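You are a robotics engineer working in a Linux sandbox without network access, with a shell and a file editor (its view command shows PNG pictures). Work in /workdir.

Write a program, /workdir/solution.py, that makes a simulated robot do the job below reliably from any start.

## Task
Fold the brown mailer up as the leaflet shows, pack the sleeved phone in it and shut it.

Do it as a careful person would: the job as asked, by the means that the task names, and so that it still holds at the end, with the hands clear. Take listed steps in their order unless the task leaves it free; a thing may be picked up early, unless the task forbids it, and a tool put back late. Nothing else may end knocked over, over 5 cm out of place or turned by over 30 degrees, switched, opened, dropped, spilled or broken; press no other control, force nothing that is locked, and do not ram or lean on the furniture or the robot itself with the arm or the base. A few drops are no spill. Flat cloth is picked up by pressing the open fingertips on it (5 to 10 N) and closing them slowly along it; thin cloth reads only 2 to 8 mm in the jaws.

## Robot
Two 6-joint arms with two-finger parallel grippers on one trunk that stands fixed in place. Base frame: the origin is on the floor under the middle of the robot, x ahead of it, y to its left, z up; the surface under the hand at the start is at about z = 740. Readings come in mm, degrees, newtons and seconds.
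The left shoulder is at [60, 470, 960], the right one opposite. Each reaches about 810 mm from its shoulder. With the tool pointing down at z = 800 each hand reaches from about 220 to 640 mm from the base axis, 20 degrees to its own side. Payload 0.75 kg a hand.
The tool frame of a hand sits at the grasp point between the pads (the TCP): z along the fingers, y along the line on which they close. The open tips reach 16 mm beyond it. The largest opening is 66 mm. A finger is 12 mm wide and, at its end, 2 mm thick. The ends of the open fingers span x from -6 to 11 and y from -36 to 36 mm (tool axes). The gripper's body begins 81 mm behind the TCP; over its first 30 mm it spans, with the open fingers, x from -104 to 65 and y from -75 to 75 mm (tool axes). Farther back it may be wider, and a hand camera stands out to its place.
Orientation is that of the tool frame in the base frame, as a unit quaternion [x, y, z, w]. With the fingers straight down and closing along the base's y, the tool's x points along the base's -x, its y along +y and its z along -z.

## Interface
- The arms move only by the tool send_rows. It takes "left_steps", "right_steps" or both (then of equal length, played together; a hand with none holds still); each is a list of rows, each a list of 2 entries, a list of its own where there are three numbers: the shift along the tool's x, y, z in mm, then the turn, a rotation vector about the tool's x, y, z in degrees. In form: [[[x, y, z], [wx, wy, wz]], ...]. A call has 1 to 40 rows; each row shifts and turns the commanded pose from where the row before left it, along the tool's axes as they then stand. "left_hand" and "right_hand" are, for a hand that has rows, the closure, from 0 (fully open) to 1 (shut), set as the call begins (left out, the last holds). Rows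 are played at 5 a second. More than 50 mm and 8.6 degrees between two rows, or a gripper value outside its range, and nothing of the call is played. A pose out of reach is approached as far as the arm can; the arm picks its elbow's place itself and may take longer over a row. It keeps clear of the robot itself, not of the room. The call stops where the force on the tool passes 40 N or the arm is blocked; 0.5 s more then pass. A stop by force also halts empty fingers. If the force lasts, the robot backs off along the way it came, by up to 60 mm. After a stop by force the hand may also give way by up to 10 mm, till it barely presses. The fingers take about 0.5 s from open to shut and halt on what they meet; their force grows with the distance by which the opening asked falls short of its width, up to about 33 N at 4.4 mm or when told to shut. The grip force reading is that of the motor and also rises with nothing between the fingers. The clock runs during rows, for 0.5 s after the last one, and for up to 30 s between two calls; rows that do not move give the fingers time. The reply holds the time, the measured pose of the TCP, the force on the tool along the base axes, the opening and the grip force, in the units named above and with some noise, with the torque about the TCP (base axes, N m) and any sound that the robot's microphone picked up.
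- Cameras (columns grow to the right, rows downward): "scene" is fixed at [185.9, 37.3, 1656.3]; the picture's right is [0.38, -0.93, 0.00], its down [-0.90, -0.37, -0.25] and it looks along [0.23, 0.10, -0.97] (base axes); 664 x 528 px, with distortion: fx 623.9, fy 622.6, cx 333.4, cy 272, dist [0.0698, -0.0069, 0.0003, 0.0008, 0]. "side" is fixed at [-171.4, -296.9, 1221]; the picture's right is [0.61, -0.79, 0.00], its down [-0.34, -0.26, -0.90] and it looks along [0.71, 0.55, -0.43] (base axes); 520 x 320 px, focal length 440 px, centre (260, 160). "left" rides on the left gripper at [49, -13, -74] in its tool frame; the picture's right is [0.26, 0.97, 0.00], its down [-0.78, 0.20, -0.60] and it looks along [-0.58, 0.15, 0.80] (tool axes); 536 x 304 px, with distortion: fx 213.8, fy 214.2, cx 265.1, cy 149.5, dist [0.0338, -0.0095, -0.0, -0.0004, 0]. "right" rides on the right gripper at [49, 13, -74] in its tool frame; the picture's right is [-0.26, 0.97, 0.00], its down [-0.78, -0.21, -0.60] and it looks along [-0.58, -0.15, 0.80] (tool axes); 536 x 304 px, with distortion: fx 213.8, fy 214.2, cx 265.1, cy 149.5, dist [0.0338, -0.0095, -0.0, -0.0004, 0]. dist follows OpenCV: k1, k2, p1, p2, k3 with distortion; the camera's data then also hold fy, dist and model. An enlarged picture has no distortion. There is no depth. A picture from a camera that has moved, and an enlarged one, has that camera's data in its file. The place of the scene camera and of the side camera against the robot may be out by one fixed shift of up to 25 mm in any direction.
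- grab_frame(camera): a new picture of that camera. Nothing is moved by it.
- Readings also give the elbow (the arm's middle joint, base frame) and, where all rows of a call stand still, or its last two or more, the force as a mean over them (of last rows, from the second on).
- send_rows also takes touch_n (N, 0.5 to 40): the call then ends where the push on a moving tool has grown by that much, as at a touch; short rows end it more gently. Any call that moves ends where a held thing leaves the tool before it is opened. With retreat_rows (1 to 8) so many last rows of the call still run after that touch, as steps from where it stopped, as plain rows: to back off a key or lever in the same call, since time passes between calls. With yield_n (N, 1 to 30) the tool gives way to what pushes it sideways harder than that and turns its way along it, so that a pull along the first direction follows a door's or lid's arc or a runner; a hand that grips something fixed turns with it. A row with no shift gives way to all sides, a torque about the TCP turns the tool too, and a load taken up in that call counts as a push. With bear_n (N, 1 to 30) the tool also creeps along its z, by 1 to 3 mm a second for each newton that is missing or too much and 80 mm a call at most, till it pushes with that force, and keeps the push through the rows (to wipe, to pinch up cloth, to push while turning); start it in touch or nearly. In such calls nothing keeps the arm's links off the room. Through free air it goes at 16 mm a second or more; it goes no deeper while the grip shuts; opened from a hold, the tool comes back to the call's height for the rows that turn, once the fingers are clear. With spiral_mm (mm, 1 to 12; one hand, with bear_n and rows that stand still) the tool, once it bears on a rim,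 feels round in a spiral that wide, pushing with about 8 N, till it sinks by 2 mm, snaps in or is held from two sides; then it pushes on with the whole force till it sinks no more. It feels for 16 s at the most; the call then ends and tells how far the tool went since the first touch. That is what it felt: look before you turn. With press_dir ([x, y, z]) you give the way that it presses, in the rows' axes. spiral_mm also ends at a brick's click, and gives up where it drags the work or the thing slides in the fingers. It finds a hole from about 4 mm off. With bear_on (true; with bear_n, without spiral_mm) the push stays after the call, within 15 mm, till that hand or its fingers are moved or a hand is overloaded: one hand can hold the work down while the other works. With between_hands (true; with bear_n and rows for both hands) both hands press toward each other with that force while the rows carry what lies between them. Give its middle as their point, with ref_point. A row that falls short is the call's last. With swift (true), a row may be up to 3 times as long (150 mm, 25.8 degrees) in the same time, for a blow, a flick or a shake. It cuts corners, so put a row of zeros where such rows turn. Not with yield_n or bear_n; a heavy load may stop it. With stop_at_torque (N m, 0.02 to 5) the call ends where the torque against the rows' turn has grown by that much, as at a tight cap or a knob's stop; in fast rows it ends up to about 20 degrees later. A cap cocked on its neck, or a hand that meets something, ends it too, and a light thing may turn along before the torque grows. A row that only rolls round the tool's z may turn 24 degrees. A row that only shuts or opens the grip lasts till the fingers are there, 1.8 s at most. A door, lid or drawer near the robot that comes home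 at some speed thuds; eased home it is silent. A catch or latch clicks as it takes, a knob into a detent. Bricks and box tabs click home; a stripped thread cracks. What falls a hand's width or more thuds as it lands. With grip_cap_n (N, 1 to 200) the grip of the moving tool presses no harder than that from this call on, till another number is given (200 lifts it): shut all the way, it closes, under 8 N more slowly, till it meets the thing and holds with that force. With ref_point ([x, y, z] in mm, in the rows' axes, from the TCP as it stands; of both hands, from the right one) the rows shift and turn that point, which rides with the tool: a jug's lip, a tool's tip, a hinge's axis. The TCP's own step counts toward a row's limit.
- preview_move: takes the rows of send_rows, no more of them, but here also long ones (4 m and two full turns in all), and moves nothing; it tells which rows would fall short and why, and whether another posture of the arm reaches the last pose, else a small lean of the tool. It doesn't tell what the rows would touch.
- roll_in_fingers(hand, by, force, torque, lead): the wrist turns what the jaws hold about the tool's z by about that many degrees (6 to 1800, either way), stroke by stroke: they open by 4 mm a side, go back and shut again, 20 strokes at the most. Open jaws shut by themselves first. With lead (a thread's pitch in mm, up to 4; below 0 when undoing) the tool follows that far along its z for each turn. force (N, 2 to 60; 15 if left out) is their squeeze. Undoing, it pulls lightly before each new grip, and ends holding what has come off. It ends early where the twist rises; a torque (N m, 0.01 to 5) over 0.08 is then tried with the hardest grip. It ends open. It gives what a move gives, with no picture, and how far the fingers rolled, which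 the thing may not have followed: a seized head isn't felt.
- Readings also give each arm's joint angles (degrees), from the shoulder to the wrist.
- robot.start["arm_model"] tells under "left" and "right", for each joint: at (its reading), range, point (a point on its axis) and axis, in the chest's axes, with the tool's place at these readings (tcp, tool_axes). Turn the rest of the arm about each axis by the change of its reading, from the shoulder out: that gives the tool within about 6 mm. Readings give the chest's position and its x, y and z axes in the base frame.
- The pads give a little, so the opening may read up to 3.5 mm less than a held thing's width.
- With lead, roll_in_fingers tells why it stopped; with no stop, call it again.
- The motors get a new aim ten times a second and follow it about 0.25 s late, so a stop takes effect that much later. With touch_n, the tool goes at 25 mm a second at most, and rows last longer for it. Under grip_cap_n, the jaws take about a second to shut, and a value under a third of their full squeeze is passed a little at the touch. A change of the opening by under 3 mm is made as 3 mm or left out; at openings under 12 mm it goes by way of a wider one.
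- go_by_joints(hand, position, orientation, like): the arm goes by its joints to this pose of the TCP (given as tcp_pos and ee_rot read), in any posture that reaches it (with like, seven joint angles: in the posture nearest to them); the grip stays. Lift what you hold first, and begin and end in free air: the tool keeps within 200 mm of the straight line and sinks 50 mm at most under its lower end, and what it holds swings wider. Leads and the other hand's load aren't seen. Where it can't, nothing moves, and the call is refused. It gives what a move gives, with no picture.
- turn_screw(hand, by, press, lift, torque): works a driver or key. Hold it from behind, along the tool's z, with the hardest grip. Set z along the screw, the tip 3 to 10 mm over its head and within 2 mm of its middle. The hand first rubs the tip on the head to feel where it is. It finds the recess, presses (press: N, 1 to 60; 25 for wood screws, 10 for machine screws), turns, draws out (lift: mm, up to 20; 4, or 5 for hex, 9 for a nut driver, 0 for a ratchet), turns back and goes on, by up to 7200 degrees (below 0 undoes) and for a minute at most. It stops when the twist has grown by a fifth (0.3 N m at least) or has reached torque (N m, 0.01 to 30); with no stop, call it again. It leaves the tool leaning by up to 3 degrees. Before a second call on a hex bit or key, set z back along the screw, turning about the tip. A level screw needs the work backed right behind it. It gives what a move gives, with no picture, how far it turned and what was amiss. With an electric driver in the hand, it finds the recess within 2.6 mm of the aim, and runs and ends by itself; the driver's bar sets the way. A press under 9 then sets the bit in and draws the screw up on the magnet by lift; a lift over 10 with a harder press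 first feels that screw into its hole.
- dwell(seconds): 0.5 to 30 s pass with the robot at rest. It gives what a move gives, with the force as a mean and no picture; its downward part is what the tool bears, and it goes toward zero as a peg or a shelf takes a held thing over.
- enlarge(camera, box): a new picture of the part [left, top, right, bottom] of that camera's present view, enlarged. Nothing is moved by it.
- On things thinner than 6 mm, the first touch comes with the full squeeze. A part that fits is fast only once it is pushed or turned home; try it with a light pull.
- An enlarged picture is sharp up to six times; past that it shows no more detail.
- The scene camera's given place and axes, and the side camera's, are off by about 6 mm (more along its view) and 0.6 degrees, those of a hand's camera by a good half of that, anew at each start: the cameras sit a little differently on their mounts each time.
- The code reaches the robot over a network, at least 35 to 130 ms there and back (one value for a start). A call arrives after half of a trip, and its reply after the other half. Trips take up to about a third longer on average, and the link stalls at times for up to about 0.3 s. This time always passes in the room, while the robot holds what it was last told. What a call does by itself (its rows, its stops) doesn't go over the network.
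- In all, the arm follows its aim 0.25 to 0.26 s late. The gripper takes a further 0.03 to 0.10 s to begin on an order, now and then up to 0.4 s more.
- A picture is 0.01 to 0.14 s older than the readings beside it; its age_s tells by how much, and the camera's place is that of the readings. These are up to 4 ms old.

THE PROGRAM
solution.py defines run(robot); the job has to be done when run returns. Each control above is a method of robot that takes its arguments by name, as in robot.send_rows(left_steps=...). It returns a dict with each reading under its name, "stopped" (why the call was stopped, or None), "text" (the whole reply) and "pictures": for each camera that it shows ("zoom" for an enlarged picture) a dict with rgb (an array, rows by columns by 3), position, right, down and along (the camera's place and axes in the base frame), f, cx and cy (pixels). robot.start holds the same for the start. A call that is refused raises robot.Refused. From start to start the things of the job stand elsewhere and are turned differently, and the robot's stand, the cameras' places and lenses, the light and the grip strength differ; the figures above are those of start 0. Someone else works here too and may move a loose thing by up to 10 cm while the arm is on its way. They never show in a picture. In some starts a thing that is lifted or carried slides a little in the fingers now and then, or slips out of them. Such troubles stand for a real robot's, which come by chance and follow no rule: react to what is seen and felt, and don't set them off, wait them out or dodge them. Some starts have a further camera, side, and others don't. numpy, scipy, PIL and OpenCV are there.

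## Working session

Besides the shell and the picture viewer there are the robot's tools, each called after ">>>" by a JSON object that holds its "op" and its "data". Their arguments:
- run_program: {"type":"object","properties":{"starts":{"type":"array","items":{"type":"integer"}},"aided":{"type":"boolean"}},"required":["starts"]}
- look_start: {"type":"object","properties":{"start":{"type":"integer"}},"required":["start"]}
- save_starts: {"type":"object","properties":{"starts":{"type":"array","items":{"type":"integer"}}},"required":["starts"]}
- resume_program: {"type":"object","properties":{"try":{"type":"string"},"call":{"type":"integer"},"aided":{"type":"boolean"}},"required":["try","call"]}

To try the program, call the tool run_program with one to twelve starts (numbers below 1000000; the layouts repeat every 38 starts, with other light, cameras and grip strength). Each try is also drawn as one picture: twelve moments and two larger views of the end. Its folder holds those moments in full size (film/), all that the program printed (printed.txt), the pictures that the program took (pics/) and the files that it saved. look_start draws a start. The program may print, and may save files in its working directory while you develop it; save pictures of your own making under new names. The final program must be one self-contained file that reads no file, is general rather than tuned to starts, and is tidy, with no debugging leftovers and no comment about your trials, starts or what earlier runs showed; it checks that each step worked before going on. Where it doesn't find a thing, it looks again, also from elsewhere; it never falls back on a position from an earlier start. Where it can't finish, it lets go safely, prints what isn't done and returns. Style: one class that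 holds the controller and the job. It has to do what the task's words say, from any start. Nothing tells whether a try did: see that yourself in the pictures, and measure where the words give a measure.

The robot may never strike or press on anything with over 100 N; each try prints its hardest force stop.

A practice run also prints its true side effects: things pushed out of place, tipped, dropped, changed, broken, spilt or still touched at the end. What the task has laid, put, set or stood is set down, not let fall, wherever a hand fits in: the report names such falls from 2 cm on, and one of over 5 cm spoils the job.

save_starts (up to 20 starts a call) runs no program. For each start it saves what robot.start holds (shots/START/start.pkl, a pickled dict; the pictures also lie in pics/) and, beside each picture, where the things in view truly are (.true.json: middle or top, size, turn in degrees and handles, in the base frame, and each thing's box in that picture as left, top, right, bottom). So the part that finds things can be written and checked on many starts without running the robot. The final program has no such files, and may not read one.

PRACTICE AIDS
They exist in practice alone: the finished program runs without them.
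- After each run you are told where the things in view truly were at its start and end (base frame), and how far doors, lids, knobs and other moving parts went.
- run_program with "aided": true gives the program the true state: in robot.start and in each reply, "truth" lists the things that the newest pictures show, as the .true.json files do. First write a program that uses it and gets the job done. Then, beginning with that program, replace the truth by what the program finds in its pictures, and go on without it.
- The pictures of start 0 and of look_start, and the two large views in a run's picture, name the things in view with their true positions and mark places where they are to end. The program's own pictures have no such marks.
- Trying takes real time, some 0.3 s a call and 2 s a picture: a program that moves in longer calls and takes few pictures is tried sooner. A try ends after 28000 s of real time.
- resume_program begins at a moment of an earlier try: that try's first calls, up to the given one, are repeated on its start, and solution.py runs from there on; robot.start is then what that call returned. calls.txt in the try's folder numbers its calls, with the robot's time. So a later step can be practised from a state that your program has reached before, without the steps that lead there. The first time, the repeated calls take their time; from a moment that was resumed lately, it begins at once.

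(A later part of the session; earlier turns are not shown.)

```bash
cd /workdir/src; cat a_base.py b_vision.py
```

```text
"""Fold the brown mailer, pack the sleeved phone in it and shut it.

The job follows the leaflet: front and back walls up, ears in, side walls up and rolled over till their tabs
click, phone in, wings and tuck flap bent, lid shut. Each crease is bent past its angle and held there, since
card springs back. After each step, a model of the mailer is fitted to new pictures; a step that has not worked
is done again.

Lengths are in mm, angles in degrees and forces in N. A pose is a 4 x 4 matrix. The mailer's frame has its
origin under the middle of the base panel, x along its length and y toward the lid.
"""
import itertools
import math
import re
from contextlib import suppress
from types import SimpleNamespace

import cv2
import numpy as np
from numpy.linalg import inv, norm
from scipy.optimize import least_squares
from scipy.spatial.transform import Rotation


# ---------------------------------------------------------------- geometry

TABLE = 740.


def sin(angle):
    return np.sin(np.radians(angle))


def cos(angle):
    return np.cos(np.radians(angle))


def atan2(y, x):
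    return math.degrees(math.atan2(y, x))


def wrap(angle):
    return (angle + 180) % 360 - 180


def rot(x=0., y=0., z=0.):
    """Rotation matrix of a rotation vector."""
    angle = math.sqrt(x * x + y * y + z * z)
    if angle < 1e-9:
        return np.eye(3)
    k = np.array([[0, -z, y], [z, 0, -x], [-y, x, 0]]) / angle
    return np.eye(3) + sin(angle) * k + (1 - cos(angle)) * k @ k


def rotvec(matrix):
    return np.degrees(Rotation.from_matrix(matrix).as_rotvec())


def pose(position=(0, 0, 0), turn=np.eye(3)):
    result = np.eye(4)
    result[:3, :3], result[:3, 3] = turn, position
    return result


def apply(frame, points):
    return np.asarray(points, float) @ frame[:3, :3].T + frame[:3, 3]


def above(frame, height):
    return pose((0, 0, height)) @ frame


def on_table(x, y, yaw):
    return pose((x, y, TABLE), rot(z=yaw))


def yaw_of(frame):
    return atan2(frame[1, 0], frame[0, 0])


def near(frame, other, mm, degrees):
    return norm(frame[:2, 3] - other[:2, 3]) <= mm and abs(wrap(yaw_of(frame) - yaw_of(other))) <= degrees


def steps(first, last, size):
    """Evenly spaced values after `first` up to `last`, at most `size` apart."""
    return np.linspace(first, last, max(1, math.ceil(abs(last - first) / size)) + 1)[1:]


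def between(start, end, mm=8, degrees=3):
    """Poses on the table that lead evenly from one to another, both included."""
    shift, turn = end[:2, 3] - start[:2, 3], wrap(yaw_of(end) - yaw_of(start))
    count = math.ceil(max(1, norm(shift) / mm, abs(turn) / degrees))
    return [on_table(*(start[:2, 3] + shift * t), yaw_of(start) + turn * t) for t in np.linspace(0, 1, count + 1)]


# ---------------------------------------------------------------- the arms

HANDS = ('left', 'right')
SIDE = {'left': 1, 'right': -1}
OTHER = {'left': 'right', 'right': 'left'}
SHOULDER = {hand: np.array([60, 470 * SIDE[hand], 960]) for hand in HANDS}
UPPER_ARM, ELBOW_OFFSET, FOREARM, WRIST_TO_TCP = 300, 59.55, 300, 199.7
JOINT_RANGE = np.array([[-175, 175], [-104, 71], [2, 178], [-175, 175], [11, 126], [-175, 175]])
JOINT_STIFFNESS = np.radians([150, 265, 240, 70, 82, 50])   # N m per degree
OPEN = 66.                                                  # the largest opening
FULL_SQUEEZE = 200                                          # the value that lifts the cap on the grip force
TIP = np.array([3.5, 0, 16])                                # the point between the ends of the fingers
NO_FORCE = np.zeros(3)
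CAMERA_MOUNT = {'left': pose((48.7, -12.85, -73.7), rot(-31.14, -23.96, 72.43)),
                'right': pose((48.7, 12.85, -73.7), rot(-25.67, -33.37, 100.79))}
# Outer corners of the gripper's rail and cameras, in the tool frame.
GRIPPER = np.array([(x, side * y, z) for side in (-1, 1) for x, y, z in (
    (-35, 75, -81), (25, 75, -81), (-104, 23, -89), (65, 25, -74), (22, 45, -64), (30, 30, -200))])
STAND_FRONT, STAND_TOP = 182, 845                           # the room that the robot's stand takes
LANE = 130                                                  # both arms can work on the mailer so far to the left
ACROSS = np.arange(-400, 600, 2)                            # places across the table, from right to left
LEAFLET_LEAN = .5                                           # it leans back by at least so many mm for each mm up
# Azimuth, dip and roll of the left hand when it photographs the blank; the right hand mirrors them.
SURVEY = ((40, 80, 0), (50, 80, -70), (10, 65, 0), (60, 55, -50), (105, 55, -30), (90, 55, 40), (60, 60, 100))


class Trouble(Exception):
    """A step was stopped or cannot be made."""


def links(hand, q):
    """Frames of the six joints and of the tool, for joint angles q."""
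    s = SIDE[hand]
    frames = [pose(SHOULDER[hand], rot(z=-s * q[0]))]
    for shift, turn in (((0, 0, 0), rot(y=q[1])), ((ELBOW_OFFSET, 0, UPPER_ARM), rot(y=q[2] - 90)),
                        ((FOREARM - 100, 0, 0), rot(x=-s * q[3])), ((100, 0, 0), rot(y=q[4])),
                        ((100, 0, 0), rot(x=-s * q[5])), ((WRIST_TO_TCP - 100, 0, 0), rot(y=90))):
        frames.append(frames[-1] @ pose(shift, turn))
    return frames


def tool_pose(hand, q):
    return links(hand, q)[-1]


def joints_for(hand, target):
    """Joint angles for a tool pose, with the wrist bent downward."""
    s, upper = SIDE[hand], math.hypot(ELBOW_OFFSET, UPPER_ARM)
    wrist = target[:3, 3] - WRIST_TO_TCP * target[:3, 2] - SHOULDER[hand]
    out, far = math.hypot(*wrist[:2]), norm(wrist)
    spread = (upper ** 2 + far ** 2 - FOREARM ** 2) / (2 * upper * far)
    if spread > 1:
        raise Trouble(f'the {hand} hand cannot reach so far')
    up = atan2(wrist[2], out) + math.degrees(math.acos(spread))
    q1 = -s * atan2(wrist[1], wrist[0])
    q2 = 90 - up - atan2(ELBOW_OFFSET, UPPER_ARM)
    q3 = 90 - q2 - atan2(wrist[2] - upper * sin(up), out - upper * cos(up))
    r = (rot(z=-s * q1) @ rot(y=q2 + q3 - 90)).T @ target[:3, :3] @ rot(y=-90)
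    q5 = math.degrees(math.acos(np.clip(r[0, 0], -1, 1)))
    return np.array([q1, q2, q3, -s * atan2(r[1, 0], -r[2, 0]), q5, -s * atan2(r[0, 1], r[0, 2])])


def leeway(q):
    """Distance of the nearest joint from the end of its range."""
    return min((q - JOINT_RANGE[:, 0]).min(), (JOINT_RANGE[:, 1] - q).min())


def overdrive(hand, q, heading, force, point):
    """How far to command each joint beyond q: to beat its sag, to beat its friction in the way that it is
    heading (-1 to 1), and to push with a force at a point of the tool."""
    frames, s = links(hand, q), SIDE[hand]
    elbow, wrist = (math.hypot(*(frames[i][:2, 3] - frames[0][:2, 3])) / 1000 for i in (2, 4))
    sag = np.array([0, .21 + .25 * elbow + 2.3 * wrist, .21 + .37 * (wrist - elbow), 0, .02, 0])
    friction = np.array([.15, .61 + 1.84 * elbow + .2 * wrist, .41, .14, .17, .17])
    contact = apply(frames[-1], point)
    torque = [sign * np.cross(frame[:3, axis], contact - frame[:3, 3]) @ force / 1000
              for frame, axis, sign in zip(frames, (2, 1, 1, 0, 1, 0), (-s, 1, 1, -s, 1, -s))]
    return heading * friction - sag + torque / JOINT_STIFFNESS


def aim(azimuth, dip, roll=0.):
    """Tool axes with the fingers along an azimuth, dipped below level; at roll 0 the jaws are level."""
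    return rot(z=azimuth) @ rot(y=dip - 90) @ np.diag([-1., 1, -1]) @ rot(z=roll)


def upright(hand, position, heading, lean):
    """Tool axes with the fingers down, leant so that they point away from the shoulder."""
    away = np.asarray(position[:2]) - SHOULDER[hand][:2]
    away = away * lean / norm(away)
    return rot(away[1], -away[0]) @ aim(heading, 90)


def leaning(x, y, heading):
    """Tool axes with the fingers down and the wrist leant toward x and y by so many degrees."""
    return rot(-y, x) @ aim(heading, 90)


def place(position, axes, point=TIP):
    """Tool pose that brings a point of the tool to a position."""
    return pose(np.asarray(position, float) - axes @ point, axes)


def facing(position, target, roll):
    """Tool pose that has a target in the half of its camera's picture that the fingers leave free."""
    x, y, z = np.asarray(target) - position
    return place(position, aim(atan2(y, x), atan2(-z, math.hypot(x, y)), roll) @ rot(y=18))


def fingertip(finger, opening):
    """The end of the pad of one finger (+1 or -1 along the tool's y)."""
    return TIP + (0, finger * opening / 2, 0)


def touching(frame, spot, axes, finger=0, opening=0):
    """Tool pose that has one finger, or else the shut fingers, touch a panel's outer face at a spot."""
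    halves = (0, finger) if finger else (-1, 1)
    corners = np.array([(x, half * thick, z) for xs, thick, z in (((-6, 6), 2, 0), ((-13.5, 9), 11, -22))
                        for x in xs for half in halves])
    depth = (corners @ axes.T @ frame[:3, 2]).max()
    return place(apply(frame, spot) - depth * frame[:3, 2], axes, fingertip(finger, opening))


def line(start, end, mm, degrees):
    """Tool poses that take the fingertips straight from one pose to another."""
    turn = rotvec(end[:3, :3] @ start[:3, :3].T)
    first, last = apply(start, TIP), apply(end, TIP)
    count = max(1, math.ceil(norm(last - first) / mm - 1e-6), math.ceil(norm(turn) / degrees - 1e-6))
    return [place(first + (last - first) * t, rot(*turn * t) @ start[:3, :3]) for t in steps(0, count, 1) / count]


# ---------------------------------------------------------------- the mailer

CARD = 2.8                                                  # thickness of the card
MID = CARD / 2
HALF_LENGTH, HALF_WIDTH = 93.2, 54                          # of the base panel
WALL, TOP, INNER, LID, TUCK = 45, 6.9, 42.2, 104.5, 39      # widths of the panels, from crease to crease
INNER_CREASE = HALF_LENGTH + WALL + TOP                     # places of creases on the flat blank
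LID_CREASE = HALF_WIDTH + WALL
TUCK_CREASE = LID_CREASE + LID
RIM = 47.6                                                  # height of a latched side wall
LID_CAUGHT = 66                                             # from this angle on, the front wall bars the tuck flap
BLANK_MIDDLE = np.array([0, 43, 0])
END = {'left': -1, 'right': 1}                              # the end of the mailer's x that each hand works on
SIDE_FLAP = {hand: [f'{hand} {part}' for part in ('outer', 'top', 'inner')] for hand in HANDS}
PRY_EFFORTS = ((20, 10.5), (25, 9.5), (17, 9))              # weight and squeeze to tip a flap up, taken in turn


def die_cut():
    """For each panel: its parent, a point on its crease, the crease's axis and its outline on the flat blank."""
    def both_ends(half):
        return half + [(-x, y) for x, y in half[::-1] if x]

    def both_sides(half):
        return half + [(x, -y) for x, y in half[::-1]]

    front = [(0, -88.3), (5.4, -89.7), (9.4, -93.6), (10.8, -99), (90, -99), (90, -54)]
    tuck = [(77.2, 203.5), (77.2, 220.5), (75.5, 229), (70.8, 236), (63.6, 240.8), (55.2, 242.5)]
    ear = [(90, 56.4), (135.5, 56.6), (139.2, 60.6), (139.2, 81), (114.3, 95.2), (90, 96.8)]
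    inner = [(145.1, 51.2), (187.3, 48.3), (187.3, 38.5), (190.1, 36.7), (190.1, 19.5), (187.3, 17.7)]
    wing = [(82, 101.3), (87.7, 102.4), (93.7, 106), (99.6, 112.3), (105.6, 121), (111.5, 132.3),
            (117.5, 145.8), (117.5, 184.5), (82, 196.8)]
    panels = {'base': (None, None, None, both_ends([(93.2, -54), (93.2, 54)])),
              'front': ('base', (0, -HALF_WIDTH), (-1, 0), both_ends(front)),
              'back': ('base', (0, HALF_WIDTH), (1, 0), both_ends([(90, 54), (90, 99)])),
              'lid': ('back', (0, LID_CREASE), (1, 0), both_ends([(82, 99), (82, 203.5)])),
              'tuck': ('lid', (0, TUCK_CREASE), (1, 0), both_ends(tuck))}
    for hand, s in END.items():
        for name, parent, crease, outline in (
                ('outer', 'base', HALF_LENGTH, both_sides([(93.2, 54), (98.5, 55.3), (138.2, 55.3)])),
                ('top', f'{hand} outer', HALF_LENGTH + WALL, both_sides([(138.2, 51.2), (145.1, 51.2)])),
                ('inner', f'{hand} top', INNER_CREASE, both_sides(inner)),
                ('front ear', 'front', 90, [(x, -y) for x, y in ear]),
                ('back ear', 'back', 90, ear),
                ('wing', 'lid', 82, wing)):
            panels[f'{hand} {name}'] = (parent, (s * crease, 0), (0, -s), [(s * x, y) for x, y in outline])
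    return panels


PANELS = die_cut()


def panel_frames(box, angles):
    """Frames that carry each panel from the flat blank to its place, for the mailer's pose and its creases' angles."""
    frames = {'base': box}
    for name, (parent, crease, axis, _) in PANELS.items():
        if parent:
            turn = rot(axis[0] * angles.get(name, 0), axis[1] * angles.get(name, 0))
            pivot = np.array([*crease, MID])
            frames[name] = frames[parent] @ pose(pivot - turn @ pivot, turn)
    return frames


def span(lengths, angles):
    """End of a chain of panels, as inward distance from its first crease and height."""
    slopes = np.cumsum(angles)
    return np.array([-np.dot(lengths, cos(slopes)), MID + np.dot(lengths, sin(slopes))])


def blank_map():
    """The number of the panel at every half millimetre of the flat blank, 0 beside it."""
    image = np.zeros((760, 880), np.uint8)
    for number, panel in enumerate(PANELS.values(), 1):
        cv2.fillPoly(image, [np.int32((np.array(panel[3]) + BLANK_CORNER) * 32)], number, shift=4)
    return image


def outline_samples():
    """Points along the outlines of the panels: their panel, their place and their outward normal."""
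    samples = []
    for index, panel in enumerate(PANELS.values()):
        corners = np.array([(x, y, 0.) for x, y in panel[3]])
        following = np.roll(corners, -1, axis=0)
        up = np.array([0, 0, np.sign(np.cross(corners, following)[:, 2].sum())])
        for a, b in zip(corners, following):
            count = round(norm(b - a) / 5)
            samples += [(index, a + (b - a) * (i + .5) / count, np.cross(b - a, up) / norm(b - a))
                        for i in range(count)]
    return [np.array(column) for column in zip(*samples)]


BLANK_CORNER = np.array([220, 120])
BLANK = blank_map()
EDGE_PANEL, EDGE_POINT, EDGE_NORMAL = outline_samples()


def frame_stack(box, angles):
    return np.array(list(panel_frames(box, angles).values()))


def carried(frames, points):
    """Points, each moved by its own frame."""
    return np.einsum('nij,nj->ni', frames[:, :3, :3], points) + frames[:, :3, 3]


def mailer_solids(angles):
    """The corners of each panel, in the mailer's frame."""
    frames = panel_frames(np.eye(4), angles)
    return [apply(frames[name], [(x, y, MID) for x, y in panel[3]]) for name, panel in PANELS.items()]


def block(half_x, half_y, bottom, top):
    return np.array([(x, y, z) for x in (-half_x, half_x) for y in (-half_y, half_y) for z in (bottom, top)], float)


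TRAY = block(65, 95, 0, 11)
PHONE = block(28, 63, 4, 28)


# ---------------------------------------------------------------- pictures

# The kinds of pixels, by their hues: the logarithms of red and of blue over green.
HUES = {'grey': (0, -.03), 'table': (-.19, -.14), 'card': (.21, -.32), 'paper': (.06, -.15), 'tray': (-.18, .24),
        'sleeve': (.27, -.02), 'phone': (.6, -.08), 'label': (.08, -.6), 'other': (-.5, .55)}
KIND = {name: index for index, name in enumerate(HUES)}
PHONE_KINDS = ('sleeve', 'phone', 'label')


def is_kind(kinds, *names):
    return np.isin(kinds, [KIND[name] for name in names])


def square(size):
    return np.ones((size, size), np.uint8)


def camera_frame(picture):
    u, _, v = np.linalg.svd(np.c_[picture['right'], picture['down'], picture['along']])
    return pose(picture['position'], u @ v)


def make_view(picture, frame):
    """A picture with its camera, balanced in colour by the table, and the kind of each pixel."""
    rgb = cv2.GaussianBlur(picture['rgb'].astype(np.float32), (0, 0), .7) + 4
    hue = np.log(rgb[..., ::2] / rgb[..., 1:2])
    for _ in range(2):
        off = norm(hue - HUES['table'], axis=2) + (rgb[..., 1] <= 40)
        table = off <= max(.13, np.percentile(off, 4))
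        cast = (np.median(hue[table], axis=0) - HUES['table']).astype(np.float32)
        hue -= cast
        rgb[..., ::2] /= np.exp(cast)
    kinds = np.uint8(np.argmin([((hue - np.float32(known)) ** 2).sum(2) for known in HUES.values()], axis=0))
    bright = np.median(rgb[table, 1])
    kinds[(rgb.max(2) < 25) | is_kind(kinds, 'paper') & (rgb[..., 1] < .75 * bright)] = KIND['grey']
    # Glare next to pink is a washed-out part of the sleeve.
    pink, glare = is_kind(kinds, 'sleeve', 'phone'), (picture['rgb'][..., 0] > 235) & ~is_kind(kinds, 'card')
    count, patches = cv2.connectedComponents(cv2.dilate(np.uint8(glare | pink), square(3)))
    kinds[glare & (np.bincount(patches[pink], minlength=count) > 30)[patches]] = KIND['sleeve']
    return SimpleNamespace(rgb=rgb, kinds=kinds, bright=bright, frame=frame, dist=picture.get('dist', np.zeros(5)),
                           centre=np.array([picture['cx'], picture['cy']]) - .5,
                           focal=np.array([picture['f'], picture.get('fy', picture['f'])]))


def project(view, points, frame=None):
    """Pixels of points; those that the lens cannot see land far outside the picture."""
    local = apply(inv(view.frame if frame is None else frame), points)
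    seen = norm(local[..., :2], axis=-1) < 1.6 * local[..., 2]
    x, y = np.moveaxis(local[..., :2] / np.where(seen, local[..., 2], 1e9)[..., None], -1, 0)
    k1, k2, p1, p2, k3 = view.dist
    r = x * x + y * y
    bent = np.stack([x * k + 2 * p1 * x * y + p2 * (r + 2 * x * x), y * k + p1 * (r + 2 * y * y) + 2 * p2 * x * y], -1)
    return np.where(seen[..., None], bent * view.focal + view.centre, -1000)


def sample(image, pixels, smooth=True):
    return cv2.remap(image, pixels.astype(np.float32), None, cv2.INTER_LINEAR if smooth else cv2.INTER_NEAREST)


def table_map(view, xs, ys):
    """What a view shows at a grid of places on the table."""
    x, y = np.meshgrid(xs, ys, indexing='ij')
    return sample(view.kinds, project(view, np.stack([x, y, 0 * x + TABLE], -1)), smooth=False)


def worth(kinds):
    """For each kind of pixel, whether it speaks for a thing of some kinds, against it, or may be hiding it."""
    return np.array([1 if name in kinds else 0 if name in ('grey', 'paper') else -1 for name in HUES], np.float32)


def search(view, solids, kinds, guess, reach, turns, cell):
    """The pose near a guess at which some solids best cover the pixels of their kinds, and how well they do."""
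    def shadows(turn):
        eye, frame = view.frame[:3, 3], guess @ pose(turn=rot(z=turn))
        placed = [apply(frame, solid) - eye for solid in solids]
        return [eye[:2] - guess[:2, 3] + p[:, :2] * (TABLE - eye[2]) / p[:, 2:] for p in placed]

    size = math.ceil((max(norm(np.vstack(shadows(turn)), axis=1).max() for turn in turns[::4]) + 20) / cell)
    offsets = np.arange(-size - reach // cell, size + reach // cell + 1) * cell
    xs, ys = guess[0, 3] + offsets, guess[1, 3] + offsets
    seen = worth(kinds)[table_map(view, xs, ys)]
    band = cv2.getStructuringElement(cv2.MORPH_ELLIPSE, (2 * (12 // cell) + 1,) * 2)
    best, quality = guess, -1
    for turn in turns:
        cover = np.zeros((2 * size + 1,) * 2, np.float32)
        for shadow in shadows(turn):
            cv2.fillConvexPoly(cover, cv2.convexHull(np.int32((shadow[:, ::-1] / cell + size) * 16)), 1, shift=4)
        wide = cv2.dilate(cover, band)
        scores = cv2.matchTemplate(seen, 2 * cover - wide, cv2.TM_CCORR) / wide.sum()
        i, j = np.unravel_index(np.argmax(scores), scores.shape)
        if scores[i, j] > quality:
            best, quality = on_table(xs[size + i], ys[size + j], yaw_of(guess) + turn), scores[i, j]
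    return best, quality


def sight(view, box):
    """The camera's frame, turned so that the flat blank best covers the card in its picture."""
    inside = np.uint8(BLANK[::16, ::16] > 0)
    rows, columns = np.nonzero(cv2.dilate(inside, square(5)))
    points = apply(box, np.c_[np.c_[columns, rows] * 8 - BLANK_CORNER, 0 * rows])[None]
    signs, seen = 2. * inside[rows, columns] - 1, worth(('card',))[view.kinds]
    turns = itertools.product(range(-14, 15, 2), range(-14, 15, 2), range(-6, 7, 3))
    return max((view.frame @ pose(turn=rot(*turn)) for turn in turns),
               key=lambda frame: sample(seen, project(view, points, frame), smooth=False)[0] @ signs)


def hit(number, frame, eye, rays, face):
    """How far along each ray from the eye a panel lies; infinite for the rays that pass it."""
    start, ways = (eye - frame[:3, 3]) @ frame[:3, :3], rays @ frame[:3, :3]
    far = (face - start[2]) / (ways[:, 2] + 1e-9)
    cells = (start[:2] + BLANK_CORNER + far[:, None] * ways[:, :2]) * 2 + .5
    x, y = np.clip(cells, 0, np.array(BLANK.shape[::-1]) - 1).astype(int).T
    return np.where((BLANK[y, x] == number) & (far > 0), far, np.inf)


def first_hit(frames, eye, rays):
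    hits = [hit(number, frame, eye, rays, face) for number, frame in enumerate(frames, 1) for face in (0, CARD)]
    return np.min(hits, axis=0)


def judge(view, middle):
    """A function that tells how badly some panel frames explain a view: by card in the wrong
    place, and by changes of shade within a panel."""
    eye = view.frame[:3, 3]
    grid = np.mgrid[-230:231:5, -230:231:5].reshape(2, -1).T
    points = middle + grid @ np.linalg.svd([middle - eye])[2][1:]
    pixels = project(view, points)[None]
    kinds, red = sample(view.kinds, pixels, smooth=False)[0], sample(view.rgb, pixels)[0, :, 0]
    plain = is_kind(kinds, 'card', 'table', 'tray') | is_kind(kinds, 'grey', 'paper') & (red > .55 * view.bright)
    rays, card, shade = points[plain] - eye, is_kind(kinds[plain], 'card'), np.log(red[plain] + 8)
    known = {}

    def cost(frames):
        depths = [np.full(len(rays), 1e9)]
        for number, frame in enumerate(frames, 1):
            if number not in known or (known[number][0] != frame).any():
                known[number] = frame, hit(number, frame, eye, rays, MID)
            depths.append(known[number][1])
        panel = np.argmin(depths, axis=0)
        both = card & (panel > 0)
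        means = np.bincount(panel[both], shade[both]) / np.bincount(panel[both]).clip(1)
        return (card != (panel > 0)).sum() + np.minimum(((shade[both] - means[panel[both]]) / .5) ** 2, .7).sum()

    return cost


def bend_to_match(views, box, angles, creases):
    """The pose of the mailer, and the angles of some creases, that explain the views best."""
    def state(x):
        return box @ pose((x[0], x[1], 0), rot(z=x[2] / 2)), {**angles, **dict(zip(creases, x[3:]))}

    def cost(x):
        frames = frame_stack(*state(x))
        return sum(one(frames) for one in judges) + .05 * abs(x - old).sum()

    def polish(x):
        least, moves = cost(x), np.eye(len(x))
        moves = np.vstack([moves, moves[3:-1] - moves[4:]])
        for size in (12, 6, 6, 3, 3):
            for move in np.vstack([moves, -moves]) * size:
                while (trial := cost(x + move)) < least:
                    x, least = x + move, trial
        return x

    judges = [judge(view, apply(box, BLANK_MIDDLE + (0, 0, 40))) for view in views]
    old = np.array([0, 0, 0] + [angles[name] for name in creases], float)
    lowest = [-45 if name.endswith('ear') else 0 for name in creases]
    grids = [np.linspace(low, 90, (19, 10, 6)[len(creases) - 1]) for low in lowest]
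    best = polish(min([old] + [np.r_[0, 0, 0, shape] for shape in itertools.product(*grids)], key=cost))
    for index, low in enumerate(lowest, 3):
        best = min([best] + [np.r_[best[:index], angle, best[index + 1:]] for angle in range(low, 100, 9)], key=cost)
    return state(polish(best))


def contour(view, frame, frames):
    """The edges of the mailer that stand out in a view: for each sample its panel, its place on the
    panel, its pixel, the way out across it, and whether more card lies behind it."""
    eye, own = frame[:3, 3], frames[EDGE_PANEL]
    local = np.einsum('nji,nj->ni', own[:, :3, :3], eye - own[:, :3, 3]) - EDGE_POINT
    upper = (local[:, 2] > MID) != ((local * EDGE_NORMAL).sum(1) > 0)
    points = EDGE_POINT + np.outer(upper, (0, 0, CARD))
    places, within = carried(own, points), carried(own, EDGE_POINT - 3 * EDGE_NORMAL + (0, 0, MID))
    rays, along = places - eye, carried(own, points + np.cross(EDGE_NORMAL, (0, 0, 1))) - places
    out = np.cross(rays, along)
    out *= (np.sign((out * (places - within)).sum(1)) / norm(out, axis=1))[:, None]
    gap = np.min([(first_hit(frames, eye, rays + out * mm) - 1) * norm(rays, axis=1) for mm in (1, 4.5)], axis=0)
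    pixels = project(view, places, frame)
    tangent = project(view, places + along, frame) - pixels
    across = np.c_[tangent[:, 1], -tangent[:, 0]] / (norm(tangent, axis=1, keepdims=True) + 1e-9)
    across *= np.sign((across * (project(view, places + out, frame) - pixels)).sum(1))[:, None]
    keep = (gap > 5) & (pixels > 3).all(1) & (pixels < np.array(view.kinds.shape[::-1]) - 4).all(1)
    return EDGE_PANEL[keep], points[keep], pixels[keep], across[keep], np.isfinite(gap[keep])


def edge_offsets(view, pixels, across, inner, reach):
    """How far across each expected edge the picture has one, in pixels, how clearly, and whether nothing hides it."""
    if not len(pixels):
        return inner, inner, inner
    ticks = np.arange(-reach - 3, reach + 3.1, .5)
    spots = pixels[:, None] + across[:, None] * ticks[:, None]
    rgb, kinds = sample(view.rgb, spots), sample(view.kinds, spots, smooth=False)
    red, light = rgb[..., 0] - rgb[..., 1], rgb.sum(2)
    level = light[:, 4:-8] + light[:, 8:-4] + 60
    outline = (red[:, 4:-8] - red[:, 8:-4]) / level * 25 * is_kind(kinds[:, 12:], 'table')
    shading = abs(light[:, 4:-8] - light[:, 8:-4]) / level * 6 * is_kind(kinds[:, 12:], 'card')
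    strength = np.where(inner[:, None], shading, outline) * is_kind(kinds[:, :-12], 'card')
    ticks, rows = ticks[6:-6], np.arange(len(pixels))
    peak = np.clip(np.argmax(strength / (1 + (ticks / reach) ** 2), axis=1), 1, len(ticks) - 2)
    before, at, after = (strength[rows, peak + i] for i in (-1, 0, 1))
    fine = np.clip((before - after) / np.minimum(before - 2 * at + after, -1e-6), -1, 1) / 4
    return ticks[peak] + fine, np.clip(2 * at - .3, 0, 1), is_kind(kinds[:, [0, -1]], 'card', 'table').all(1)


def fit(views, box, angles, slack, reaches):
    """Move the mailer, its creases and the cameras till the model's edges lie on those in the views. The slack
    tells how far 'box' and 'camera' (mm, degrees) and each named crease may be off. Gives the box,
    the angles, the cameras' frames and the share of the unhidden outline that was found in place."""
    def state(x):
        moves = x[3 + len(creases):].reshape(-1, 6)
        return (box @ pose((x[0], x[1], 0), rot(z=x[2])),
                {**angles, **{name: angles[name] + change for name, change in zip(creases, x[3:])}},
                [view.frame @ pose(move[:3], rot(*move[3:])) for view, move in zip(views, moves)])

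    def misses(x):
        *shape, cameras = state(x)
        frames = frame_stack(*shape)
        return np.concatenate([((project(view, carried(frames[panels], points), camera) - targets) * across).sum(1)
                               for view, camera, (panels, points, targets, across, *_) in zip(views, cameras, edges)])

    creases = [name for name in slack if name in PANELS]
    sigma = np.r_[np.array(slack['box'])[[0, 0, 1]], [slack[name] for name in creases],
                  np.tile(np.repeat(slack['camera'], 3), len(views))]
    x = np.zeros(len(sigma))
    for reach in reaches:
        *shape, cameras = state(x)
        edges = []
        for view, camera in zip(views, cameras):
            panels, points, pixels, across, inner = contour(view, camera, frame_stack(*shape))
            offsets, clear, shown = edge_offsets(view, pixels, across, inner, reach)
            edges.append((panels, points, pixels + across * offsets[:, None], across, clear, inner, shown & ~inner))
        clear, inner, outline = (np.concatenate([edge[i] for edge in edges]) for i in (4, 5, 6))
        miss = misses(x)
        slopes = np.array([(misses(x + step) - miss) / .01 for step in np.eye(len(x)) * .01]).T
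        change = np.zeros(len(x))
        for _ in range(5):
            weights = clear * np.where(inner, .3, 1) / (1 + ((miss + slopes @ change) * 4 / reach) ** 2) / reach
            change = -np.linalg.solve(slopes.T @ (slopes * weights[:, None]) + np.diag(sigma ** -2.),
                                      slopes.T @ (weights * miss) + x / sigma ** 2)
        x += change
    return (*state(x), ((abs(misses(x)) < 1.2) & (clear > .2) & outline).sum() / max(120, outline.sum()))
```

```bash
cd /workdir/src; cat c_motion.py d_look.py
```

```text
class MailerJob:
    """The controller of both arms and the job that they do."""

    def __init__(self, robot):
        self.robot = robot
        self.reply = robot.start
        self.zero = {h: np.zeros(6) for h in HANDS}         # true joint angles minus their readings
        self.mount = dict(CAMERA_MOUNT)                     # each hand's camera in its tool frame
        self.command = {}                                   # the pose that each arm was last told
        self.goal = {}                                      # the joint angles that it is meant to have
        self.heading = {}                                   # the way that each joint last turned
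        self.force = {}                                     # the force that each tool is meant to push with
        self.contact = {h: TIP for h in HANDS}              # the point of each tool that pushes
        self.gate = {h: None for h in HANDS}                # the way out for a hand that is at work
        for hand in HANDS:
            self.adopt(hand)
        self.surveys = []                                   # places of the blank, and the hands' shots of it
        self.scene_frame = None                             # where the scene camera truly is
        self.overview = None                                # its newest view
        self.edge = self.far = None                         # where the table begins, and how far ahead it is free
        self.box = self.tray = self.phone = None            # where the things were last seen
        self.tray_place, self.tray_moved = None, False      # where the tray belongs
        self.angle = dict.fromkeys(PANELS, 0.)              # the angle of each panel's crease
        self.fixed = {'base'}                               # panels that can turn no more
        self.clicks = 0                                     # tabs that were heard to latch
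        self.slips = 0                                      # vain tries to tip the present flap up

    # ------------------------------------------------------------ moving the arms

    def opening(self, hand):
        return self.reply[hand + '_opening']

    def read_pose(self, hand):
        return pose(self.reply[hand + '_tcp_pos'], Rotation.from_quat(self.reply[hand + '_ee_rot']).as_matrix())

    def joints(self, hand):
        """The true joint angles of an arm."""
        return joints_for(hand, self.read_pose(hand)) + self.zero[hand]

    def where(self, hand):
        """The true pose of a tool."""
        return tool_pose(hand, self.joints(hand))

    def wanted(self, hand):
        """The pose that a tool is meant to have."""
        return tool_pose(hand, self.goal[hand])

    def holding(self, hand):
        """The command that a stop leaves behind: the one that holds the sagging arm where it is."""
        q = self.joints(hand)
        return tool_pose(hand, q - self.zero[hand] + overdrive(hand, q, 0, NO_FORCE, TIP))

    def adopt(self, hand):
        """Go on from the measured pose."""
        self.command[hand], self.goal[hand] = self.holding(hand), self.joints(hand)
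        self.heading[hand], self.force[hand] = np.zeros(6), NO_FORCE

    def solve(self, hand, target):
        q = joints_for(hand, target)
        if leeway(q) < 0:
            raise Trouble(f'a joint of the {hand} arm would pass its range')
        return q

    def room(self, hand, poses):
        """How far some tool poses keep from the ends of the joints' ranges, the stand and the leaflet."""
        least = np.inf
        for target in poses:
            x, _, z = apply(target, GRIPPER).T
            stand = np.maximum(x - STAND_FRONT, z - STAND_TOP).min()
            leaflet = (self.far.min() + LEAFLET_LEAN * (z - TABLE) - x).min()
            try:
                least = min(least, leeway(joints_for(hand, target)), stand / 2, leaflet / 2)
            except Trouble:
                return -99
        return least

    def commands(self, hand, path, forces=None):
        """The poses to command for a path of joint angles, pushing with the given forces (base axes)."""
        poses = []
        for q, force in zip(path, forces or [self.force[hand]] * len(path)):
            if abs(q - self.goal[hand]).max() > 60:
                raise Trouble(f'the {hand} wrist would flip')
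            self.heading[hand] = np.clip(self.heading[hand] + (q - self.goal[hand]) / .04, -1, 1)
            self.goal[hand], self.force[hand] = q, np.asarray(force, float)
            extra = overdrive(hand, q, self.heading[hand], self.force[hand], self.contact[hand])
            poses.append(tool_pose(hand, q - self.zero[hand] + extra))
        return poses

    def take_rows(self, todo):
        """As many rows as one call takes toward some commanded poses, and the pose that each row leads to."""
        rows, origin = {hand + '_steps': [] for hand in todo[0]}, []
        for index, poses in enumerate(todo):
            changes = [inv(self.command[hand]) @ poses[hand] for hand in poses]
            parts = max(math.ceil(max(norm(c[:3, 3]) / 49, norm(rotvec(c[:3, :3])) / 8.5, 1)) for c in changes)
            if len(origin) + parts > 40:
                break
            origin += [index] * parts
            for (hand, target), change in zip(poses.items(), changes):
                shift, turn = change[:3, 3] / parts, rotvec(change[:3, :3]) / parts
                rows[hand + '_steps'] += [[(rot(*turn * i).T @ shift).tolist(), turn.tolist()] for i in range(parts)]
                self.command[hand] = target
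        return rows, origin

    def send(self, commands, loaded=False, **options):
        """Play equally long lists of commanded poses for one hand or both. Card that slides
        out of the jaws ends a call; unless the hand is loaded, the move then goes on."""
        todo = [dict(zip(commands, poses)) for poses in zip(*commands.values())]
        while todo:
            rows, origin = self.take_rows(todo)
            self.reply = self.robot.send_rows(**rows, **options)
            self.clicks += str(self.reply.get('heard')).count('click')
            cause = self.reply['stopped'] or next((key for key in self.reply if 'out of reach' in key), None)
            if not cause:
                todo = todo[origin[-1] + 1:]
            elif 'left the tool' in cause and not loaded:
                row = re.search(r'row (\d+)', cause)
                done = origin[min(int(row[1]), len(origin)) - 1] if row else origin[-1]
                todo = [{**self.command, **poses} for poses in todo[done:]]
                self.command = {hand: self.holding(hand) for hand in HANDS}
            else:
                for hand in HANDS:
                    self.adopt(hand)
                raise Trouble(cause)

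    def play(self, hand, path, forces=None, grip=None, **options):
        """Go through joint angles, one a row; `grip` sets the opening."""
        if grip is not None:
            options[hand + '_hand'] = 1 - grip / OPEN
        self.send({hand: self.commands(hand, path, forces)}, **options)

    def follow(self, hand, poses, forces=None, **options):
        """Go through tool poses and let the arm settle at the last."""
        path = [self.solve(hand, target) for target in poses]
        self.play(hand, path + path[-1:], forces and forces + forces[-1:], **options)

    def glide(self, hand, target, mm=25, degrees=7, **options):
        """Go straight to a pose, by so much a row."""
        self.follow(hand, line(self.wanted(hand), target, mm, degrees), **options)

    def shift(self, hand, vector, mm=25, **options):
        self.glide(hand, pose(vector) @ self.wanted(hand), mm, **options)

    def back_off(self, hand, distance, mm):
        """Draw a hand back along its fingers."""
        self.shift(hand, -distance * self.wanted(hand)[:3, 2], mm)

    def stay(self, hand, rows=4, force=None, **options):
        """Keep the pose while the force changes or the fingers move."""
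        before = self.force[hand]
        after = before if force is None else np.array(force, float)
        forces = [before + (after - before) * min(1, (i + 1) / 3) for i in range(rows)]
        self.play(hand, [self.goal[hand]] * rows, forces, **options)

    def bear(self, hand, force, rows=4, **options):
        """Push with a force from where the hand has come to rest."""
        self.goal[hand] = self.joints(hand)
        self.stay(hand, rows, force, **options)

    def press(self, hand, target, force):
        """Set the fingertips down where a pose has them touch, and bear on that surface."""
        self.glide(hand, above(target, 6), 10)
        self.glide(hand, above(target, -2), 2)
        for _ in range(3):
            self.bear(hand, (0, 0, -force))
            if self.reply[hand + '_ft_force'][2] > force + 2:
                break

    def bend(self, hand, poses, forces, calls, **options):
        """Follow poses against a load, in several calls, and make up for the arm's give after each.
        Gives the shift that was needed for that."""
        extra = np.zeros(3)
        for part in np.array_split(np.arange(len(poses)), calls):
            self.follow(hand, [pose(extra) @ poses[i] for i in part], [forces[i] for i in part], **options)
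            short = apply(poses[part[-1]], self.contact[hand]) - apply(self.where(hand), self.contact[hand])
            extra = np.clip(extra + .7 * short, -10, 10)
            self.dbg('bend', hand)
        return extra

    def creep(self, hand, target, mm, degrees, force, calls, **options):
        """Go straight to a pose with a steady push, making up for the arm's give."""
        way = line(self.wanted(hand), target, mm, degrees)
        self.bend(hand, way, [force] * len(way), calls, **options)

    def swing(self, hand, target, **options):
        """Go to a pose by the joints, through free air."""
        start, end = self.goal[hand], self.solve(hand, target)
        count = max(1, math.ceil((abs(end - start) / (6, 6, 6, 10, 8, 12)).max()))
        path = [start + (end - start) * t for t in steps(0, count, 1) / count] + [end]
        self.play(hand, path, [NO_FORCE] * len(path), **options)

    def jump(self, hand, target):
        """Go to a pose by the robot's own joint move, which also sets the command anew."""
        q = self.solve(hand, target)
        command = tool_pose(hand, q - self.zero[hand])
        self.reply = self.robot.go_by_joints(
            hand=hand, position=command[:3, 3].tolist(),
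            orientation=Rotation.from_matrix(command[:3, :3]).as_quat().tolist(),
            like=np.insert(q - self.zero[hand], 2, 0).tolist())
        self.adopt(hand)
        self.command[hand], self.goal[hand] = command, q

    def wait(self, seconds):
        self.reply = self.robot.dwell(seconds=seconds)

    def rest_pose(self, hand):
        """Out of the scene camera's way, with the hand's camera on the middle of the table."""
        return facing(np.array([240., 300 * SIDE[hand], 950]), (365, 0, 780), 0)

    def set_gate(self, hand, out, up, target=None):
        """Put a hand's way out above a pose, or else its own, and to its own side."""
        self.gate[hand] = pose((0, out * SIDE[hand], up)) @ (self.wanted(hand) if target is None else target)

    def enter(self, hand, target, opening, out=120, up=80):
        """Come to a pose near the work from above and from the hand's own side."""
        self.set_gate(hand, out, up, target)
        self.swing(hand, self.gate[hand], grip=opening)
        self.glide(hand, target)
        if self.gate[OTHER[hand]] is None:
            self.check_still()

    def leave(self, hand, up=0):
        """Lift off the work, go out by the gate, and rest."""
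        if up:
            self.stay(hand, 3, NO_FORCE)
            self.shift(hand, (0, 0, up), 12)
        if self.gate[hand] is not None:
            self.glide(hand, self.gate[hand])
            self.gate[hand] = None
        self.contact[hand] = TIP
        self.swing(hand, self.rest_pose(hand), grip=OPEN)
        self.jump(hand, self.rest_pose(hand))

    def withdraw(self):
        """Let go, draw both hands back along their fingers and rest them."""
        for hand in sorted(HANDS, key=lambda hand: -self.where(hand)[2, 3]):
            self.gate[hand] = None
            if norm(self.where(hand)[:3, 3] - self.rest_pose(hand)[:3, 3]) < 25:
                continue
            try:
                self.bear(hand, NO_FORCE, grip=min(OPEN, self.opening(hand) + 12), grip_cap_n=FULL_SQUEEZE)
                self.back_off(hand, 50, 10)
                self.shift(hand, (0, 90 * SIDE[hand], 70))
            except (Trouble, self.robot.Refused) as trouble:
                print(f'drawing the {hand} hand back: {trouble}')
            with suppress(self.robot.Refused):
                self.jump(hand, self.rest_pose(hand))
            self.contact[hand] = TIP

    # ------------------------------------------------------------ looking

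    def take(self, name, reply, key):
        """A view from a picture of a camera, with the camera where it truly is."""
        picture = reply['pictures'][key]
        view = make_view(picture, camera_frame(picture))
        if name in HANDS:
            view.readings = joints_for(name, view.frame @ inv(CAMERA_MOUNT[name]))
            view.frame = tool_pose(name, view.readings + self.zero[name]) @ self.mount[name]
        elif self.scene_frame is not None:
            view.frame = self.scene_frame
        return view

    def view(self, name):
        view = self.take(name, self.robot.grab_frame(camera=name), name)
        if name == 'scene':
            self.overview = view
        return view

    def close_view(self, hand, point, half_width):
        """An enlarged view of the surroundings of a point."""
        picture = self.robot.start['pictures'][hand]
        x, y, depth = apply(inv(self.where(hand) @ self.mount[hand]), point)
        size, scale = np.array(picture['rgb'].shape[1::-1]), picture['f'] / depth
        half = np.minimum(scale * half_width * np.array([1, .8]), size / 2)
        middle = np.clip((picture['cx'] + scale * x, picture['cy'] + scale * y), half, size - half)
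        box = np.r_[middle - half, middle + half].astype(int).tolist()
        return self.take(hand, self.robot.enlarge(camera=hand, box=box), 'zoom')

    def view_down(self, spot, height):
        """A view from the right hand, held over a spot on the table."""
        x, y = spot
        position = np.array([np.clip(x - 35, 270, 410), min(y, -110), TABLE + height])
        self.swing('right', facing(position, (x, y, TABLE), 0), grip=OPEN)
        self.stay('right', 2)
        view = self.view('right')
        self.leave('right')
        return view

    def find_blank(self):
        """Find the flat blank anywhere on the table: from above, else with the hands' cameras."""
        slack = {'box': (20, 5), 'camera': (.1, .01)}
        for name in ('scene',) + HANDS:
            view = self.view(name)
            box, quality = search(view, mailer_solids({}), ('card',), on_table(380, 60, 0), 360, range(0, 360, 4), 6)
            if quality > .35:
                self.box, *_, share = fit([view], box, self.angle, slack, (8, 4, 2, 2))
                if share > .35:
                    return view
        raise Trouble('the blank was not found')

    def survey(self):
        """Photograph the flat blank from many postures, and learn from that where the arms and cameras truly are."""
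        for _ in range(3):
            self.find_blank()
            before = self.box
            shots = {hand: self.photograph(hand) for hand in HANDS}
            scene = self.find_blank()
            if norm(self.box[:3, 3] - before[:3, 3]) < 3 and min(map(len, shots.values())) >= 3:
                self.surveys.append((before, shots))
                self.adjust(scene)
                return
        raise Trouble('the cameras could not be matched to the blank')

    def photograph(self, hand):
        """A hand's joint readings and its camera's frame over the blank, from each posture that shows enough of it."""
        s, centre, shots = SIDE[hand], apply(self.box, BLANK_MIDDLE), []
        anchor = np.array([np.clip(centre[0], 330, 390), s * np.clip(s * centre[1], 30, 230), TABLE])
        slack = {'box': (.01, .01), 'camera': (20, 6)}
        for azimuth, dip, roll in SURVEY:
            position = anchor - aim(-s * azimuth, dip)[:, 2] * (140 + .4 * norm(anchor - centre))
            target = facing(position, centre, s * roll)
            if self.room(hand, [target]) > 3:
                self.swing(hand, target)
                self.stay(hand, 1)
                view = self.view(hand)
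                view.frame = sight(view, self.box)
                _, _, (frame,), share = fit([view], self.box, self.angle, slack, (16, 8, 4, 2, 2, 2))
                self.note('shot', hand, share)
                if share > .75:
                    shots.append((view.readings, inv(self.box) @ frame))
        self.leave(hand)
        return shots

    def adjust(self, scene):
        """Solve for the zeros of the joints, the mounts of the hands' cameras and the places of the surveyed
        blanks. The last of those then tells where the scene camera is."""
        def unpack(x):
            arms = dict(zip(HANDS, x[:24].reshape(2, 12)))
            moves = zip(self.surveys, x[24:].reshape(-1, 3))
            return ({hand: arm[:6] for hand, arm in arms.items()},
                    {hand: CAMERA_MOUNT[hand] @ pose(arm[6:9], rot(*arm[9:])) for hand, arm in arms.items()},
                    [box @ pose((a, b, 0), rot(z=c)) for (box, _), (a, b, c) in moves])

        def misses(x):
            zeros, mounts, boxes = unpack(x)
            rows = [.4 * x / sigma]
            for (box, (_, shots)), hand in itertools.product(zip(boxes, self.surveys), HANDS):
                for q, frame in shots[hand]:
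                    seen, expected = box @ frame, tool_pose(hand, q + zeros[hand]) @ mounts[hand]
                    rows += [apply(seen - expected, (0, 0, 110)), 2 * rotvec(seen[:3, :3] @ expected[:3, :3].T)]
            return np.concatenate(rows)

        sigma = np.array(([.5, .7, .7, 2, 2, 2] + [2.5] * 3 + [.3] * 3) * 2 + [30, 30, 5] * len(self.surveys))
        result = least_squares(misses, np.zeros(len(sigma)), loss='soft_l1', f_scale=1.5, x_scale=sigma)
        self.note('adjust', result.fun[len(sigma):].std(), result.x)
        zeros, self.mount, (*_, box) = unpack(result.x)
        for hand in HANDS:
            self.goal[hand] = self.goal[hand] + zeros[hand] - self.zero[hand]
        self.zero = zeros
        scene.frame = camera_frame(self.robot.start['pictures']['scene'])
        seen, _ = search(scene, mailer_solids({}), ('card',), box, 90, range(-4, 5), 3)
        seen, *_ = fit([scene], seen, self.angle, {'box': (20, 5), 'camera': (.1, .01)}, (6, 3, 2))
        scene.frame = box @ inv(seen) @ scene.frame
        slack = {'box': (.01, .01), 'camera': (15, .6)}
        self.box, _, (self.scene_frame,), _ = fit([scene], box, self.angle, slack, (3, 2, 2))

    def find_limits(self):
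        """Learn where the table begins, and where the leaflet stands on it."""
        view, xs = self.view('scene'), np.arange(420, 760, 2)
        nearby = table_map(view, range(160, 320, 4), range(-260, 460, 4))
        self.edge = 160 + 4 * np.argmax(is_kind(nearby, 'table').sum(1) > 25)
        paper = np.uint8(is_kind(table_map(view, xs, ACROSS), 'paper'))
        for x, y, _ in apply(self.box, EDGE_POINT):         # the blurred edge of the card has the hue of paper
            cv2.circle(paper, (round((y - ACROSS[0]) / 2), round((x - xs[0]) / 2)), 4, 0, -1)
        paper = cv2.morphologyEx(paper, cv2.MORPH_OPEN, square(3))
        count, labels, stats, _ = cv2.connectedComponentsWithStats(cv2.dilate(paper, square(9)))
        taken = np.zeros_like(paper)
        taken[-1] = 1
        for label in range(1, count):
            if stats[label, cv2.CC_STAT_AREA] > 2400:
                cv2.fillConvexPoly(taken, cv2.convexHull(cv2.findNonZero(paper & (labels == label))), 1)
        self.far = xs[cv2.dilate(taken, np.ones((1, 13), np.uint8)).argmax(0)]

    def find_thing(self, name, solid, kinds, height):
        """Find a thing on the table: from above, else with the right hand's camera from
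        several places. Given a height, the hand then measures its place from there."""
        for y in (None, -330, -200, -60, 100):
            view = self.view('scene') if y is None else self.view_down((380, y), 240)
            found, quality = search(view, [solid], kinds, on_table(380, -150, 0), 360, range(0, 180, 6), 6)
            if quality > .3 and height:
                view = self.view_down(found[:2, 3], height)
                found, quality = search(view, [solid], kinds, found, 80, range(-90, 90, 4), 4)
            self.note(name, found[:2, 3], yaw_of(found), quality)
            if quality > .3:
                return search(view, [solid], kinds, found, 6, range(-4, 5), 1)[0]
        raise Trouble(f'the {name} was not found')

    def find_tray(self):
        self.tray = self.find_thing('tray', TRAY, ('tray',) + PHONE_KINDS, 230)

    def find_phone(self, height=None):
        self.phone = self.find_thing('phone', PHONE, PHONE_KINDS, height)

    def look(self, *creases):
        """Find the mailer's place and the angles of its creases anew; the named ones may have turned far.
        It is sought where it was, then farther and farther off, and at last with the hands' cameras."""
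        free = [hand for hand in HANDS if self.gate[hand] is None]
        shapes = [self.angle] + [{**self.angle, name: angle} for name in creases[:1] for angle in (45, 88)]
        searches = [('scene', 0, 0), ('scene', 132, 40)] + [(camera, 320, 180) for camera in ['scene'] + free]
        for camera, reach, turn in searches:
            box, first = self.box, self.view(camera)
            if reach:
                finds = [search(first, mailer_solids(shape), ('card',), box, reach, range(-turn, turn + 1, 4), 4)
                         for shape in shapes]
                box, _ = max(finds, key=lambda find: find[1])
            views = [first] + [self.close_view(hand, apply(box, (0, 40, 50)), 230) for hand in free]
            box, angles = bend_to_match(views, box, self.angle, creases)
            flat = {name for name, frame in panel_frames(box, angles).items() if frame[2, 2] > .998}
            slack = {name: 10 if name in creases else .5 if name in flat else 3
                     for name in PANELS if name not in self.fixed}
            slack.update(box=(8, 4), camera=(1, .25))
            box, angles, _, share = fit(views, box, angles, slack, (8, 5, 3, 2, 2))
            self.share = share
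            if share > (.75 if reach else .85):
                self.box, self.angle = box, angles
                return
        raise Trouble('the mailer was not found')

    def check_still(self):
        """Make sure that nothing has been moved since the last look from above."""
        before, now = self.overview, self.view('scene')
        things = is_kind(before.kinds, 'card', 'tray', *PHONE_KINDS)
        bare = is_kind(now.kinds, 'table', 'tray') & (now.kinds != before.kinds) & (now.rgb[..., 1] > .6 * now.bright)
        count = cv2.erode(np.uint8(things & bare), square(4)).sum()
        self.still = count
        if count > 80:
            raise Trouble('something was moved meanwhile')
```

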